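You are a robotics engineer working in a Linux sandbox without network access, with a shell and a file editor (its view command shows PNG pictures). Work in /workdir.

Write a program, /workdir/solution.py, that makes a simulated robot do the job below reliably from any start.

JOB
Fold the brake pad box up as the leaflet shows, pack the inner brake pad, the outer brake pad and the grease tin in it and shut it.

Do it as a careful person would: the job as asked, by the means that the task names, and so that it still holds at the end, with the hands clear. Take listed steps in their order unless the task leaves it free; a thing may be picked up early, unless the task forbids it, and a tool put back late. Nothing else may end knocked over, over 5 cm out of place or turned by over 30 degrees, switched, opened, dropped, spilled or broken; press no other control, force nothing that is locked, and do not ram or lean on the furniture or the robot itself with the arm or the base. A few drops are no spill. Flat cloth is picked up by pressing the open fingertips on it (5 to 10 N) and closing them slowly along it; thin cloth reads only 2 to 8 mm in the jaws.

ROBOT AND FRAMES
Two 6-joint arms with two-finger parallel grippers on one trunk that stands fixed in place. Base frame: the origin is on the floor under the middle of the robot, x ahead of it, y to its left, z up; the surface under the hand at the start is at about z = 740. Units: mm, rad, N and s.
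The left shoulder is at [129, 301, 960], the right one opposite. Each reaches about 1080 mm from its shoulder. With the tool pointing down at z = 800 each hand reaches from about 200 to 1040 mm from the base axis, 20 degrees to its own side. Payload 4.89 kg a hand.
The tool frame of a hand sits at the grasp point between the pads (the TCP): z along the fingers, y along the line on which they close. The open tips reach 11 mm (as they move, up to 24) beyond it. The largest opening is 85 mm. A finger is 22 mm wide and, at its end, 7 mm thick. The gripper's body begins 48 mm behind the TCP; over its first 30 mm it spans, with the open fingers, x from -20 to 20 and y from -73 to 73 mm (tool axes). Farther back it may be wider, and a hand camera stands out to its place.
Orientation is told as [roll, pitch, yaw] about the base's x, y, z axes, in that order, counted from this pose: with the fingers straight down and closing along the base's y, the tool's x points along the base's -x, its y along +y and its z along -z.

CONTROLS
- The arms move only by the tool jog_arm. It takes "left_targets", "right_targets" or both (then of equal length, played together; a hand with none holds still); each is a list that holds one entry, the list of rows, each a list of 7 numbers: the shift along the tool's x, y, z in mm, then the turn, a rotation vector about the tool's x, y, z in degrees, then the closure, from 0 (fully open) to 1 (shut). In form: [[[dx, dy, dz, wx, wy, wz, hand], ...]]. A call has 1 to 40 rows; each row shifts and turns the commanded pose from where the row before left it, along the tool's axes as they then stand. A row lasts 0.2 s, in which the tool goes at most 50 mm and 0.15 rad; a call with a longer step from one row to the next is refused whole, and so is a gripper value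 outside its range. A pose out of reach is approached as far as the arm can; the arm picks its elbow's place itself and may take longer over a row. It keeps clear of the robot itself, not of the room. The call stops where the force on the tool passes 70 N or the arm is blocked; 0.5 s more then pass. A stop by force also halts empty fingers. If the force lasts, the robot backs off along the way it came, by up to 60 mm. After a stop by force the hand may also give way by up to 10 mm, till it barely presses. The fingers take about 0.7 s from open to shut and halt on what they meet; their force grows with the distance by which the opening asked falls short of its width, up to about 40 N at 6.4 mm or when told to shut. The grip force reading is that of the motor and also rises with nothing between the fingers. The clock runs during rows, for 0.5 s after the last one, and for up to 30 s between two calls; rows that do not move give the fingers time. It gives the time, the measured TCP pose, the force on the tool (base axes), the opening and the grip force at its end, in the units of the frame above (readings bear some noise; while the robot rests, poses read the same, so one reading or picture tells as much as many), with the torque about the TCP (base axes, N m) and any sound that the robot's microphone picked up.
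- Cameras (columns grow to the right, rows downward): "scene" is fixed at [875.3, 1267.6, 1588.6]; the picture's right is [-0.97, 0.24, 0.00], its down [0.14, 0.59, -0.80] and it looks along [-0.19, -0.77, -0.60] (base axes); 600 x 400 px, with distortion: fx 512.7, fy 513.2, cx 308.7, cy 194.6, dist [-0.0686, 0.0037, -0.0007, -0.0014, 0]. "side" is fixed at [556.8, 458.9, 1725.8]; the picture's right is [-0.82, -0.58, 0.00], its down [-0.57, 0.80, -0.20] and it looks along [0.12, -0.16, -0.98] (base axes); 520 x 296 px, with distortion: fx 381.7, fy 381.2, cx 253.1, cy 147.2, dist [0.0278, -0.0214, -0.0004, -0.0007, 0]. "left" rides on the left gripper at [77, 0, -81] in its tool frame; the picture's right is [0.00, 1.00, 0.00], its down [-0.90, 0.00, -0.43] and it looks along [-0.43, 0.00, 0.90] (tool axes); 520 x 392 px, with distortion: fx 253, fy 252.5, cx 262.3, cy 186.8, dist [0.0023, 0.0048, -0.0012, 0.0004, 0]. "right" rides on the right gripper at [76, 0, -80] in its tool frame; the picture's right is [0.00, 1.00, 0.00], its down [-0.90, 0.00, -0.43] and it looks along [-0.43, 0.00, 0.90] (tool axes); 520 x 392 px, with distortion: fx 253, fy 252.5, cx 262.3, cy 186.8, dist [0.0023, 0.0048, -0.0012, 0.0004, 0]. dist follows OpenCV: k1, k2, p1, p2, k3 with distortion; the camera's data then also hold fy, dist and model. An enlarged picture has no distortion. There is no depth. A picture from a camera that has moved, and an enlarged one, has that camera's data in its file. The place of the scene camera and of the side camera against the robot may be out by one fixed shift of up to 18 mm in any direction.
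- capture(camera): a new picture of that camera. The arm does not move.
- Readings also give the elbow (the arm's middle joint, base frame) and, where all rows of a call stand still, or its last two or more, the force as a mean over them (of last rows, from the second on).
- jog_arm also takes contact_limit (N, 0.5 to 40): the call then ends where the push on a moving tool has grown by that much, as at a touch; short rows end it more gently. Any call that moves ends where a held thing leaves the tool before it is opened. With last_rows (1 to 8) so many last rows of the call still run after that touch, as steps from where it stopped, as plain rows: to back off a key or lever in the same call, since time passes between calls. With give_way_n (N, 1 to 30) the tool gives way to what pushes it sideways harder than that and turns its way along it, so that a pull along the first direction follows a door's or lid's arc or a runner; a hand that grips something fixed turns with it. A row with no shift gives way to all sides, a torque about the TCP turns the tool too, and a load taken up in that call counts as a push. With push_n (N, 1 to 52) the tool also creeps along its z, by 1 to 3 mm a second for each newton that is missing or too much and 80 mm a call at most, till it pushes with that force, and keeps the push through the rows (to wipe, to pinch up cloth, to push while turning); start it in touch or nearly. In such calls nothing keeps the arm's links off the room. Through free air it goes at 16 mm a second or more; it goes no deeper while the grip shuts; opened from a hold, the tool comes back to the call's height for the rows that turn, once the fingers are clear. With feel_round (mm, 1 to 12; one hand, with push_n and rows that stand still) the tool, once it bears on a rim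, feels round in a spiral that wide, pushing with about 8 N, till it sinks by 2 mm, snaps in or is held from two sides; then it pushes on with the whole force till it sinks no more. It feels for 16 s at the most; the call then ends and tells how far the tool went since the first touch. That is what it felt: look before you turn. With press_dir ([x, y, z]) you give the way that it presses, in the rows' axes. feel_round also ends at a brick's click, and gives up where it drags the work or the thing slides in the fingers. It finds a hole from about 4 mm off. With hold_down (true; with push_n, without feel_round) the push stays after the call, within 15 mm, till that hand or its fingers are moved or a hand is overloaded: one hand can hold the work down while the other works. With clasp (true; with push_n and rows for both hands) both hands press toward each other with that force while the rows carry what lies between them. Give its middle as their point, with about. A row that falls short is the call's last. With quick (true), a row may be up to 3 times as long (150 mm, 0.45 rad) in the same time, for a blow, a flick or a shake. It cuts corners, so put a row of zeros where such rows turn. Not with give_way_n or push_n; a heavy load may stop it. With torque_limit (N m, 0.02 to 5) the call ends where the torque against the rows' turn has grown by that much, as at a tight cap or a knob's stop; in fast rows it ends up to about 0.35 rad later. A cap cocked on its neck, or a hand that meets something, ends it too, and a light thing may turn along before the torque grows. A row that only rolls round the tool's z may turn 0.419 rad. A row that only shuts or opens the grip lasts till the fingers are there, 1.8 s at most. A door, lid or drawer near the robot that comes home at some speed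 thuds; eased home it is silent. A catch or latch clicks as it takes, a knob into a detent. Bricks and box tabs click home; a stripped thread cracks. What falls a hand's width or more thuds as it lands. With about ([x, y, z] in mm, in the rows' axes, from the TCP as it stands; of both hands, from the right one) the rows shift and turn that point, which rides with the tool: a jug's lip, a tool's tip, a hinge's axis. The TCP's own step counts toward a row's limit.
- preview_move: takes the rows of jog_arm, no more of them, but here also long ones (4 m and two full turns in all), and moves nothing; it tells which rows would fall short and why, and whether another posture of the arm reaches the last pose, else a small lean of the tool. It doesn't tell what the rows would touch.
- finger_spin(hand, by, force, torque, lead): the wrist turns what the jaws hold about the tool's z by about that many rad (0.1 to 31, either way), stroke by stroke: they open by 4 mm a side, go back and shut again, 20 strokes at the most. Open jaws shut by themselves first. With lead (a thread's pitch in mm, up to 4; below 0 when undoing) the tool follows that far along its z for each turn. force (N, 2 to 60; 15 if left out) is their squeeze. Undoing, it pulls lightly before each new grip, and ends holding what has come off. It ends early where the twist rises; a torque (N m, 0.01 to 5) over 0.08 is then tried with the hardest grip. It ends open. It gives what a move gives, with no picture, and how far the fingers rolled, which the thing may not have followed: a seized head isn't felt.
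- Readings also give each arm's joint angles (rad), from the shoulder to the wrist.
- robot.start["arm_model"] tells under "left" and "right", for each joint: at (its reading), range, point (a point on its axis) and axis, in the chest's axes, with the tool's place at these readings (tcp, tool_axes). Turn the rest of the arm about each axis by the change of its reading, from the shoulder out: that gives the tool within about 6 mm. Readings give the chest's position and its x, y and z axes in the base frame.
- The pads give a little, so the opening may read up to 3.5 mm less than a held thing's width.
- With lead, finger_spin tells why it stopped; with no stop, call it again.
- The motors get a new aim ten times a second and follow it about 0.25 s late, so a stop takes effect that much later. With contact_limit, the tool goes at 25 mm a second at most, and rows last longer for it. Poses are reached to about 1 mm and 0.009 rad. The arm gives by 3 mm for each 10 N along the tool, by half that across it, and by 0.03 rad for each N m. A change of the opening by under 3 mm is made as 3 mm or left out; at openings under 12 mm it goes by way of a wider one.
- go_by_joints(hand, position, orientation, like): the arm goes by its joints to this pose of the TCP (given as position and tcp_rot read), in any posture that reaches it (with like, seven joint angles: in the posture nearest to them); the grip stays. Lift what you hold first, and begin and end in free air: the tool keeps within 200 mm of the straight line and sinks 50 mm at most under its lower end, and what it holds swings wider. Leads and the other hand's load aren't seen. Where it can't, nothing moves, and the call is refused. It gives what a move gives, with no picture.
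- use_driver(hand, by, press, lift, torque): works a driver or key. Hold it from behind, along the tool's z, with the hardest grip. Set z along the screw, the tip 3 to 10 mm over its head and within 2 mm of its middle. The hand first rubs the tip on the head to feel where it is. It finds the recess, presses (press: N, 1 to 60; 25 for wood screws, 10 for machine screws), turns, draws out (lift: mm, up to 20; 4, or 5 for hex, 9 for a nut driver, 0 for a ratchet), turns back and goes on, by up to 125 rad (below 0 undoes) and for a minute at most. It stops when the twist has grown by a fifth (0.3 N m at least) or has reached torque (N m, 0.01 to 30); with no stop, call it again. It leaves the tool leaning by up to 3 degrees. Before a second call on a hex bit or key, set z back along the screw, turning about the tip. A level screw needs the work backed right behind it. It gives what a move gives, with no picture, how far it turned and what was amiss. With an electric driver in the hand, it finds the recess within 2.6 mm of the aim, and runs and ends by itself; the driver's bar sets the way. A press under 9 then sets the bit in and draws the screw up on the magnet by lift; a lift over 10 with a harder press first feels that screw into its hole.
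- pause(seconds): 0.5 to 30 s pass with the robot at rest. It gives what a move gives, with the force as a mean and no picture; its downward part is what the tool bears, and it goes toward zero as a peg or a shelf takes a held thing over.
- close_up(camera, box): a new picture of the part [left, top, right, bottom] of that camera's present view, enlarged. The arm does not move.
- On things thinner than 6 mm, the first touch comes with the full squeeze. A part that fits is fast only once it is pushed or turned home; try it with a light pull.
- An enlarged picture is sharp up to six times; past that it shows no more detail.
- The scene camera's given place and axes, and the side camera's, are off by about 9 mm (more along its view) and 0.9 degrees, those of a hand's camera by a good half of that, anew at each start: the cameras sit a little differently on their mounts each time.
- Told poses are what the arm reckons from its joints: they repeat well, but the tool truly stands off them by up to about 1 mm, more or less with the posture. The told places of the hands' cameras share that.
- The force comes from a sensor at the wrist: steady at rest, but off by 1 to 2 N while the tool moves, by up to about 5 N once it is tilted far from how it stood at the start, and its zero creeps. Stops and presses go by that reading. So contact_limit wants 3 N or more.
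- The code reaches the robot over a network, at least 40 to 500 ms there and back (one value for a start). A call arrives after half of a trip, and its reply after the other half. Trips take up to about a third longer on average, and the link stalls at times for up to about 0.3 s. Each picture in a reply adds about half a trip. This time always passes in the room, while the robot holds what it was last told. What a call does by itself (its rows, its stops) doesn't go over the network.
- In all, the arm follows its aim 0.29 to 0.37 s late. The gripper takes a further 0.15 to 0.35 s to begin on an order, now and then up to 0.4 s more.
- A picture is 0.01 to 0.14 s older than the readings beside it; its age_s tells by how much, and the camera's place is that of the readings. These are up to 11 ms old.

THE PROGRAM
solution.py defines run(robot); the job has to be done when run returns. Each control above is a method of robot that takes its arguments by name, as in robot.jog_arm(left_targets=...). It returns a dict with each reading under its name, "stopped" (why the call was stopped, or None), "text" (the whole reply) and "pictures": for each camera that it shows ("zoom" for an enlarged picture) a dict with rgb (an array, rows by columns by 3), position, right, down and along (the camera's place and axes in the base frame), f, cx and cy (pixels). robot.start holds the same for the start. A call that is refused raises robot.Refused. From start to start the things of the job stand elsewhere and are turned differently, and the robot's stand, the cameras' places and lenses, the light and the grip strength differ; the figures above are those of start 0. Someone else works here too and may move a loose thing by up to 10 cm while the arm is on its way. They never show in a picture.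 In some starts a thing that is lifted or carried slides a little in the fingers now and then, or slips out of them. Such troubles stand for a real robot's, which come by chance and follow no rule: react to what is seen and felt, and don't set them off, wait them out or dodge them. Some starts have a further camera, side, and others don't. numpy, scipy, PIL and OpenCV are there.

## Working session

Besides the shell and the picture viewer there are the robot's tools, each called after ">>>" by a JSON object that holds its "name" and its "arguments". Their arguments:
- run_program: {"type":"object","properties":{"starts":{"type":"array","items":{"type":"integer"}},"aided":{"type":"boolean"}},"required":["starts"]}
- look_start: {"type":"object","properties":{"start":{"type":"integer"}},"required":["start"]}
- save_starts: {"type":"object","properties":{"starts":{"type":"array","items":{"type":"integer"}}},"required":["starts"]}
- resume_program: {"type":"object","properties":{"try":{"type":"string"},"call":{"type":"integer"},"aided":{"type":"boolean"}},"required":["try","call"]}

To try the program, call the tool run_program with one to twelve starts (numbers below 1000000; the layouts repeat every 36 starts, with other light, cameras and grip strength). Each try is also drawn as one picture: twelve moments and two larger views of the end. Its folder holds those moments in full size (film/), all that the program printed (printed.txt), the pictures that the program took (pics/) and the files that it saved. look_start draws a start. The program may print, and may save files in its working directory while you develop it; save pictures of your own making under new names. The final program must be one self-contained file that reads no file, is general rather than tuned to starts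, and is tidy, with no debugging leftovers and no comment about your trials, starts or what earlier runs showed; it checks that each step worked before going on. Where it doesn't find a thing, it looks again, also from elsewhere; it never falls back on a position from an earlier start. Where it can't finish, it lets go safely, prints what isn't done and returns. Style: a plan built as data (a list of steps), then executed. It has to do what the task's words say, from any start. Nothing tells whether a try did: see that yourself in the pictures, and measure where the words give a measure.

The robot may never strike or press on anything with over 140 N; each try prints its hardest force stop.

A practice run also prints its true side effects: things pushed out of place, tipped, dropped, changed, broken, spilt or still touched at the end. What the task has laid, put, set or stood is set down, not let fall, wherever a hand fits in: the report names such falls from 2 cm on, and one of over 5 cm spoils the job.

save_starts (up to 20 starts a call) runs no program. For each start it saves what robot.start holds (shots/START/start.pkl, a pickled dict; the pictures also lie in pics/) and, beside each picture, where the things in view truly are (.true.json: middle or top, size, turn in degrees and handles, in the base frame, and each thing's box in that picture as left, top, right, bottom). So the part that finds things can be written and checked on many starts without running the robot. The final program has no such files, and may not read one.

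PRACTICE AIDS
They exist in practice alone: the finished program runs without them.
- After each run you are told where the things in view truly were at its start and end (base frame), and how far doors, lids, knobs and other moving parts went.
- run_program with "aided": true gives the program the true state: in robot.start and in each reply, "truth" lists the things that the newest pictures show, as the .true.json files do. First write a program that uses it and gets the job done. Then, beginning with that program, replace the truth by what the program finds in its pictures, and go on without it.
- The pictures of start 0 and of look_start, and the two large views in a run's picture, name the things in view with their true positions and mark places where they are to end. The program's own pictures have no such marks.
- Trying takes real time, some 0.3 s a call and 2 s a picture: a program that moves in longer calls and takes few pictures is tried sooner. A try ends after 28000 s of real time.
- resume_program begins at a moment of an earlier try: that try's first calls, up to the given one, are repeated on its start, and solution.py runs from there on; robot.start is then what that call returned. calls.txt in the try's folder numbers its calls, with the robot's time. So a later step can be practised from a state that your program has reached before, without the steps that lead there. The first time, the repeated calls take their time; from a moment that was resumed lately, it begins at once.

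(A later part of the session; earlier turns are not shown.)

View /workdir/tmp/a.png

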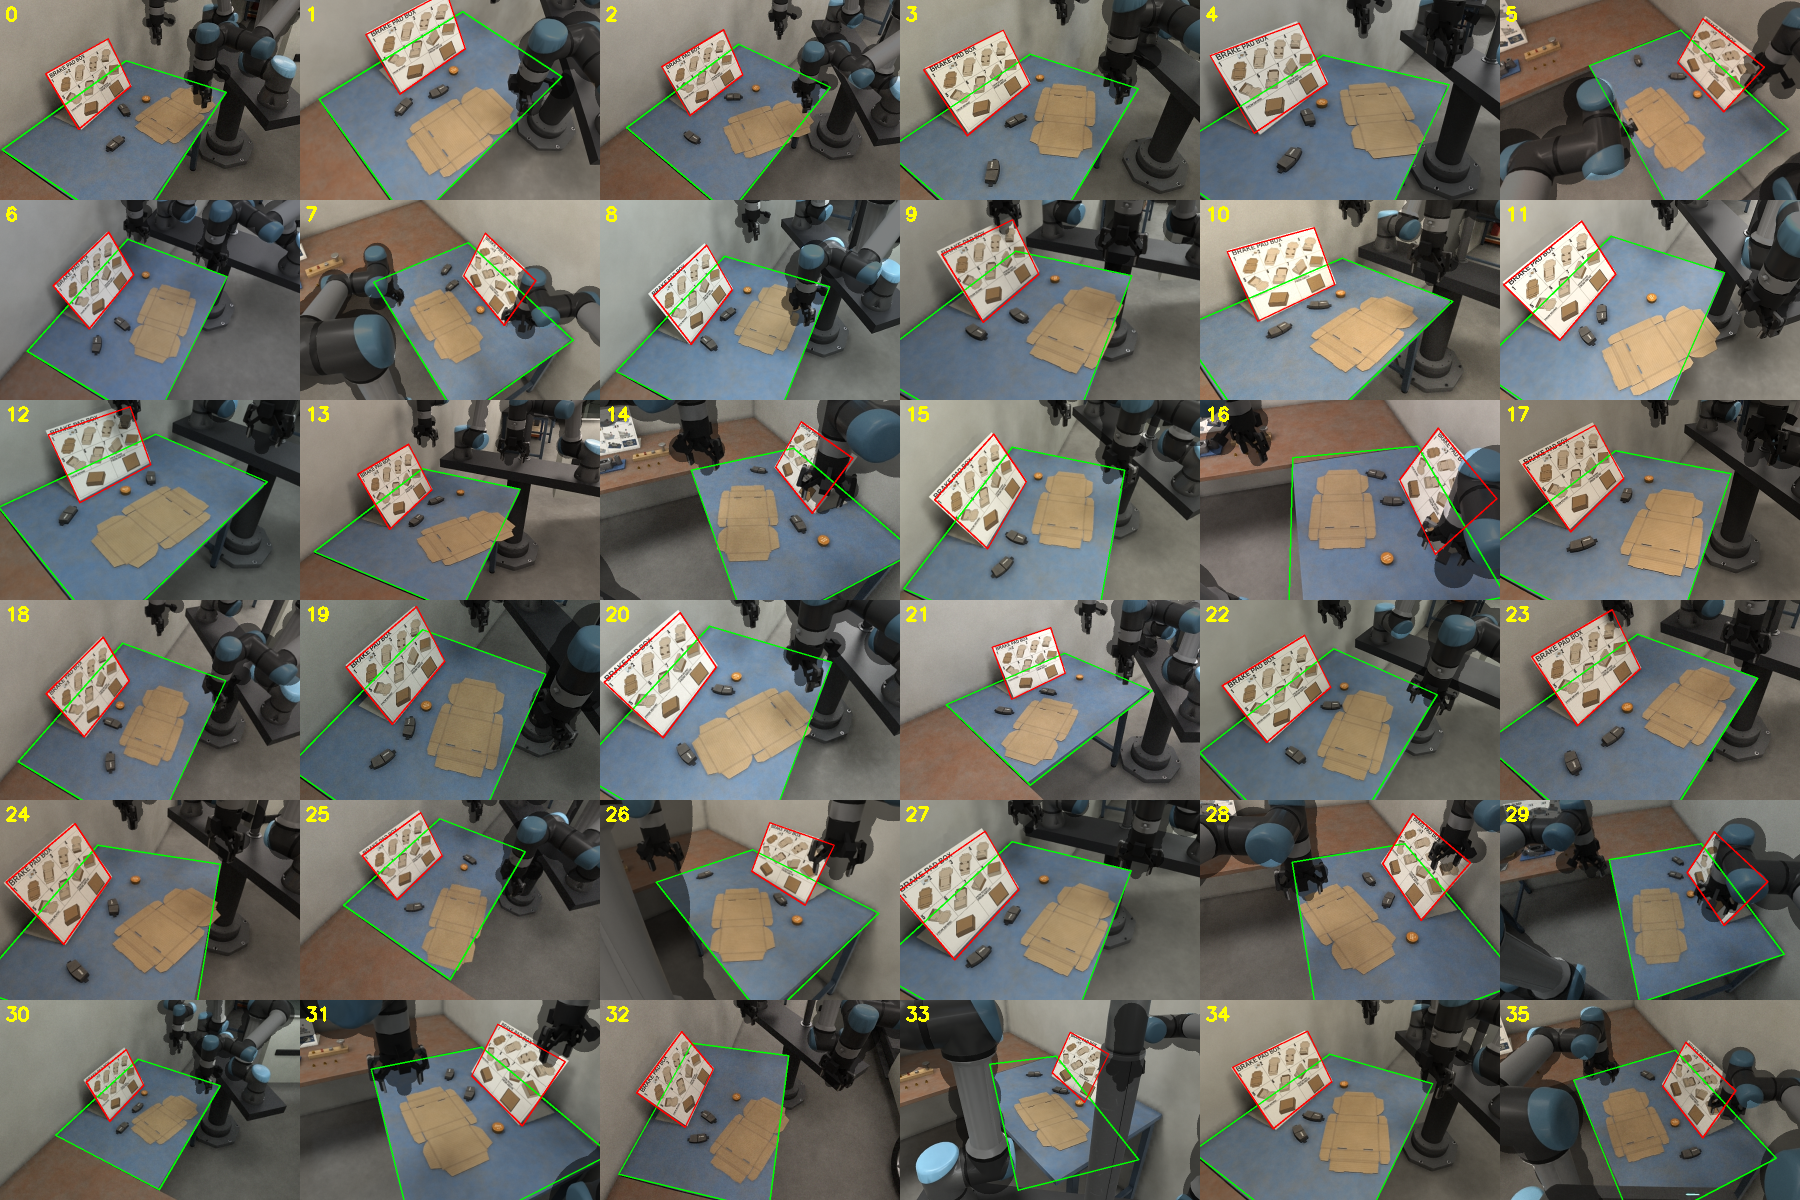

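```bash
cd /workdir; cut -c1-170 runs/032_start23/printed.txt | grep -v '^\[\]'; echo; cut -c1-170 runs/033_start23/printed.txt| grep -v '^\[\]' | tail -12; cat dev/e15.py | head -20; echo;  cut -c1-170 runs/026_start23/printed.txt | head -14; cut -c1-170 runs/044_start23/printed.txt | head -22
```

```text
cmd restored
    box [ 628.  -117.4] 91.1 tilt 0 {'R side': 92, 'R back ear': 87, 'R front ear': 87, 'L front ear': 89, 'L back ear': 87, 'L side': 92}
hold | l tip [14.1 40.8  4.6] F [ 4.9  6.5 29.3] w 0.0  
pre | r tip [  -1.4 -175.1    0.2] F [ -0.4 -21.8   0.8] w 0.0  
lifted | r tip [  -0.8 -155.5   39. ] F [-1.4 -7.6  3.5] w 0.0  
      [0.8, 41.6, 14.6, 92.1, 91.9, 88.6, 86.6] [ 626.8 -118.2]
p | r tip [  0.5 -55.4  53.7] F [ 1.  -2.5  4. ] w 0.0  
      [90.4, 67.4, 9.2, 92.1, 91.1, 89.8, 89.8] [ 627.8 -118.2]
down | r tip [  0.3 -30.8   7. ] F [0.7 2.5 2. ] w 0.0  
      [90.3, 98.2, 44.2, 91.7, 91.2, 89.8, 89.8] [ 628.2 -118.2]
hold | l tip [14.  40.8  4.7] F [ 1.6 -2.6 42.3] w 0.0  
resume 257.9
in -50 4 | r tip [  0.4 -36.6   3.3] F [-0.   5.6 -1.8] w 0.0 | l tip [14.  40.8  4.7] F [ 1.7 -2.6 42.2] w 0.0  
      [88.4, 97.8, 54.3, 91.7, 91.2, 89.5, 89.5] [ 628.2 -118.4]
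in -57 8 | r tip [  0.6 -40.5   5.3] F [ 0.3  9.8 -4.8] w 0.0 | l tip [14.3 40.5  4.7] F [ 1.3 -3.  42.1] w 0.0  
      [88.5, 96.4, 61.6, 91.7, 91.2, 89.5, 89.5] [ 628.8 -118.4]
in -63 12 | r tip [  1.4 -43.8  10.3] F [ 0.6 18.7 -2.9] w 0.0 | l tip [14.3 40.   4.7] F [ 0.9 -6.2 41.6] w 0.0  
      [88.4, 90.1, 70.8, 91.7, 91.2, 89.5, 89.5] [ 630.  -117.8]
in -69 16 | r tip [  1.  -49.9  13.9] F [-0.5 19.9 -2.4] w 0.0 | l tip [13.7 40.5  4.7] F [ 0.3 -8.8 41.3] w 0.0  
      [88.6, 76.4, 92.5, 91.7, 91.1, 89.5, 89.5] [ 631.  -117.8]
in -75 19 | r tip [  1.5 -55.6  16.6] F [ 0.9 19.5 -3.7] w 0.0 | l tip [14.2 40.6  4.5] F [  0.2 -12.   40.7] w 0.0  
      [89.9, 70.2, 109.6, 91.7, 91.1, 89.6, 89.6] [ 632.2 -117.4]
in -75 10 | r tip [  1.3 -55.6  15.5] F [-0.8 27.8 13.8] w 0.0 | l tip [13.9 41.4  4.6] F [ -0.4 -14.   39.6] w 0.0  
      [89.5, 80.4, 100.1, 91.7, 91.2, 89.6, 89.5] [ 632.6 -117.2]
in -75 3 | r tip [  1.6 -55.6   9.3] F [-0.9 27.3 15.8] w 0.0 | l tip [13.8 41.6  4.6] F [ -0.7 -15.   39.4] w 0.0  
      [89.5, 82.1, 98.5, 91.7, 91.2, 89.6, 89.5] [ 632.8 -117.2]
      [89.4, 82.9, 96.1, 91.7, 91.2, 89.6, 89.6] [ 632.2 -117.2]
      [None, 82.9, None, 91.7, 91.1, 89.6, None] [ 627.  -116.3]

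right_tcp_rot: [0.002, 0.007, -3.098]
right_contact_force: [-2.5, -1.6, 21.6]
right_ft_torque: [-0.08, 0.09, 0.02]
right_grip_width: 0.0
right_grasp_force: 14.8
right_joint angles: [0.26, 0.716, 0.0, 1.484, 2.204, 1.574, -2.923]
right_elbow: [327.0, -341.9, 1281.0]
right joints allow a turn about the tool's z of: [5.934, 0.0]
chest position: [-0.5, -0.1, 959.9]
chest axes: [[1.0, 0.0, 0.0005], [0.0, 1.0, 0.0], [-0.0005, 0.0, 1.0]] ['stopped', 'text', 't', 'left_position', 'left_tcp_rot', 'left_contact_force', 'left_ft_torque', '
      [89.3, 90.6, 88.5, 91.7, 91.1, 89.6, 89.6] [ 627.8 -116. ]
      [None, 90.6, None, 91.7, 91.1, 89.6, None] [ 627.7 -116.1]
def run(robot):
    b=Job(robot); b.locate(); h='right'; R=down(-Y)
    b.view('v0',span=120,at=(0,-50,20))
    b.travel(h,b.at((0,-70,58),R))
    for z in (44,40,36,32):
        b.go(h,b.at((0,-70,z),R),step=3); b.log(f'top {z}',h); other(b); b.fa()
    print(b.last['text'],[k for k in b.last])
    b.go(h,b.at((0,-70,60),R)); b.fa()
    b.travel(h,b.at((0,-20,120),down(Y))); b.snap('right','w0')
    b.park(h); b.fa()

    box [ 624.2 -117.2] 90.9 tilt 0 {}
hold | l tip [40.  -0.   4.6] F [ 4.4  9.8 32.8] w 0.0  
lifted | r tip [-133.6   -1.    28.7] F [-20.4   2.2  10.8] w 0.0  
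      [0.0, -0.0, -0.0, 42.0, 0.1, -0.0, 0.0] [ 625.2 -115.8]
over | r tip [-71.6  -0.7  12.8] F [-7.2  6.1 23. ] w 0.0  
hold | r tip [-39.8  -0.4   4.8] F [-0.7  9.3 37.8] w 0.0  
lifted | l tip [133.   -0.8  27.4] F [20.3  2.7 10.4] w 0.0  
      [0.0, -0.0, -0.0, 95.1, 40.2, -44.5, 0.0] [ 627.2 -118.4]
over | l tip [71.3 -0.1 13. ] F [10.3  5.7 21.3] w 0.0  
    box [ 627.8 -118.4] 91.0 tilt 0 {'R side': 95, 'L side': 95, 'R back ear': -45, 'R front ear': -44, 'L back ear': -44, 'L front ear': -44}
ear 1 -1 | l tip [ 63.7 -40.    7.4] F [-0.3 -0.2 -0.3] w 0.0  
ear 1 1 | l tip [63.8 40.7  7.8] F [-0.7  0.3 -0.4] w 0.0  
hold | l tip [39.1 -0.3  4.7] F [ 2.7  5.4 20.5] w 0.0  
ear -1 -1 | r tip [-52.4 -80.3   8.1] F [ 0.4 -0.3  0.1] w 0.0  
    box [ 631.  -116.3] 92.2 tilt 0 {'L lid wing': 103, 'L back ear': 86, 'L side': 92, 'R side': 91, 'wall top': 90, 'R back ear': 86, 'R lid wing': 103}
      [98.5, 102.6, 0.2, 0.1, -0.1, 91.6, 91.1, 86.3, 86.5] [ 630.8 -116.6]
      [98.5, 99.2, 0.2, 0.0, -0.1, 91.6, 91.1, 86.3, 86.5] [ 631.  -116.2]
touch | l tip [ 29.7 170.1   5. ] F [1.3 2.7 8.3] w 0.0  
h1 | l tip [ 29.6 170.    4.7] F [-6.  -4.7 44.8] w 0.0  
hold | l tip [ 29.7 170.1   4.7] F [ 0.3 -3.6 45.8] w 0.0  
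      [98.5, 99.2, 0.2, 0.3, -0.2, 91.6, 91.1, 86.3, 86.5] [ 631.  -116.2]
lifted | r tip [ -1.1 292.9  21.4] F [-1.3 23.8 12.2] w 0.0  
      [89.3, 90.5, None, 91.6, 91.1, None, None] [ 631.8 -115.4]
      [98.5, 99.2, 108.2, 0.3, -0.3, 91.6, 91.1, 86.3, 86.5] [ 631.8 -115.4]
      [98.5, 99.2, 57.0, 0.3, -0.3, 91.6, 91.1, 86.3, 86.5] [ 631.8 -115.2]
unhold | l tip [ 27.9 168.2   5.7] F [1.3 0.5 0.8] w 0.0  
touch | l tip [ -1.2 -34.7   5.2] F [0.7 1.3 5.7] w 0.0  
h1 | l tip [ -1.2 -34.7   4.8] F [-3.4 -3.8 25.9] w 0.0  
hold | l tip [ -1.2 -34.6   4.8] F [-0.  -4.7 25.1] w 0.0  
pre | r tip [ -0.5 266.4  -0.1] F [0.2 9.9 5.5] w 0.0  
      [98.5, 99.1, 90.3, -0.0, 0.0, 91.6, 91.1, 86.3, 86.5] [ 633. -117.]
up | r tip [ -0.5 243.2  76. ] F [-0.1 12.5  6.9] w 0.0  
      [98.5, 99.1, 65.8, 33.5, 0.0, 91.6, 91.1, 86.3, 86.5] [ 633.8 -117.4]
      [98.5, 99.1, 57.1, 12.2, 0.0, 91.6, 91.1, 86.3, 86.5] [ 633.8 -117.4]
unhold | l tip [ -0.3 -34.9   5.5] F [1.1 0.3 1.6] w 0.0  
    box [ 634.7 -118. ] 93.2 tilt 0 {'L lid wing': 98, 'L back ear': 86, 'L side': 92, 'lid': 12, 'lid flap': 57, 'R lid wing': 99, 'R side': 91, 'wall top': 90, 'R back 
```

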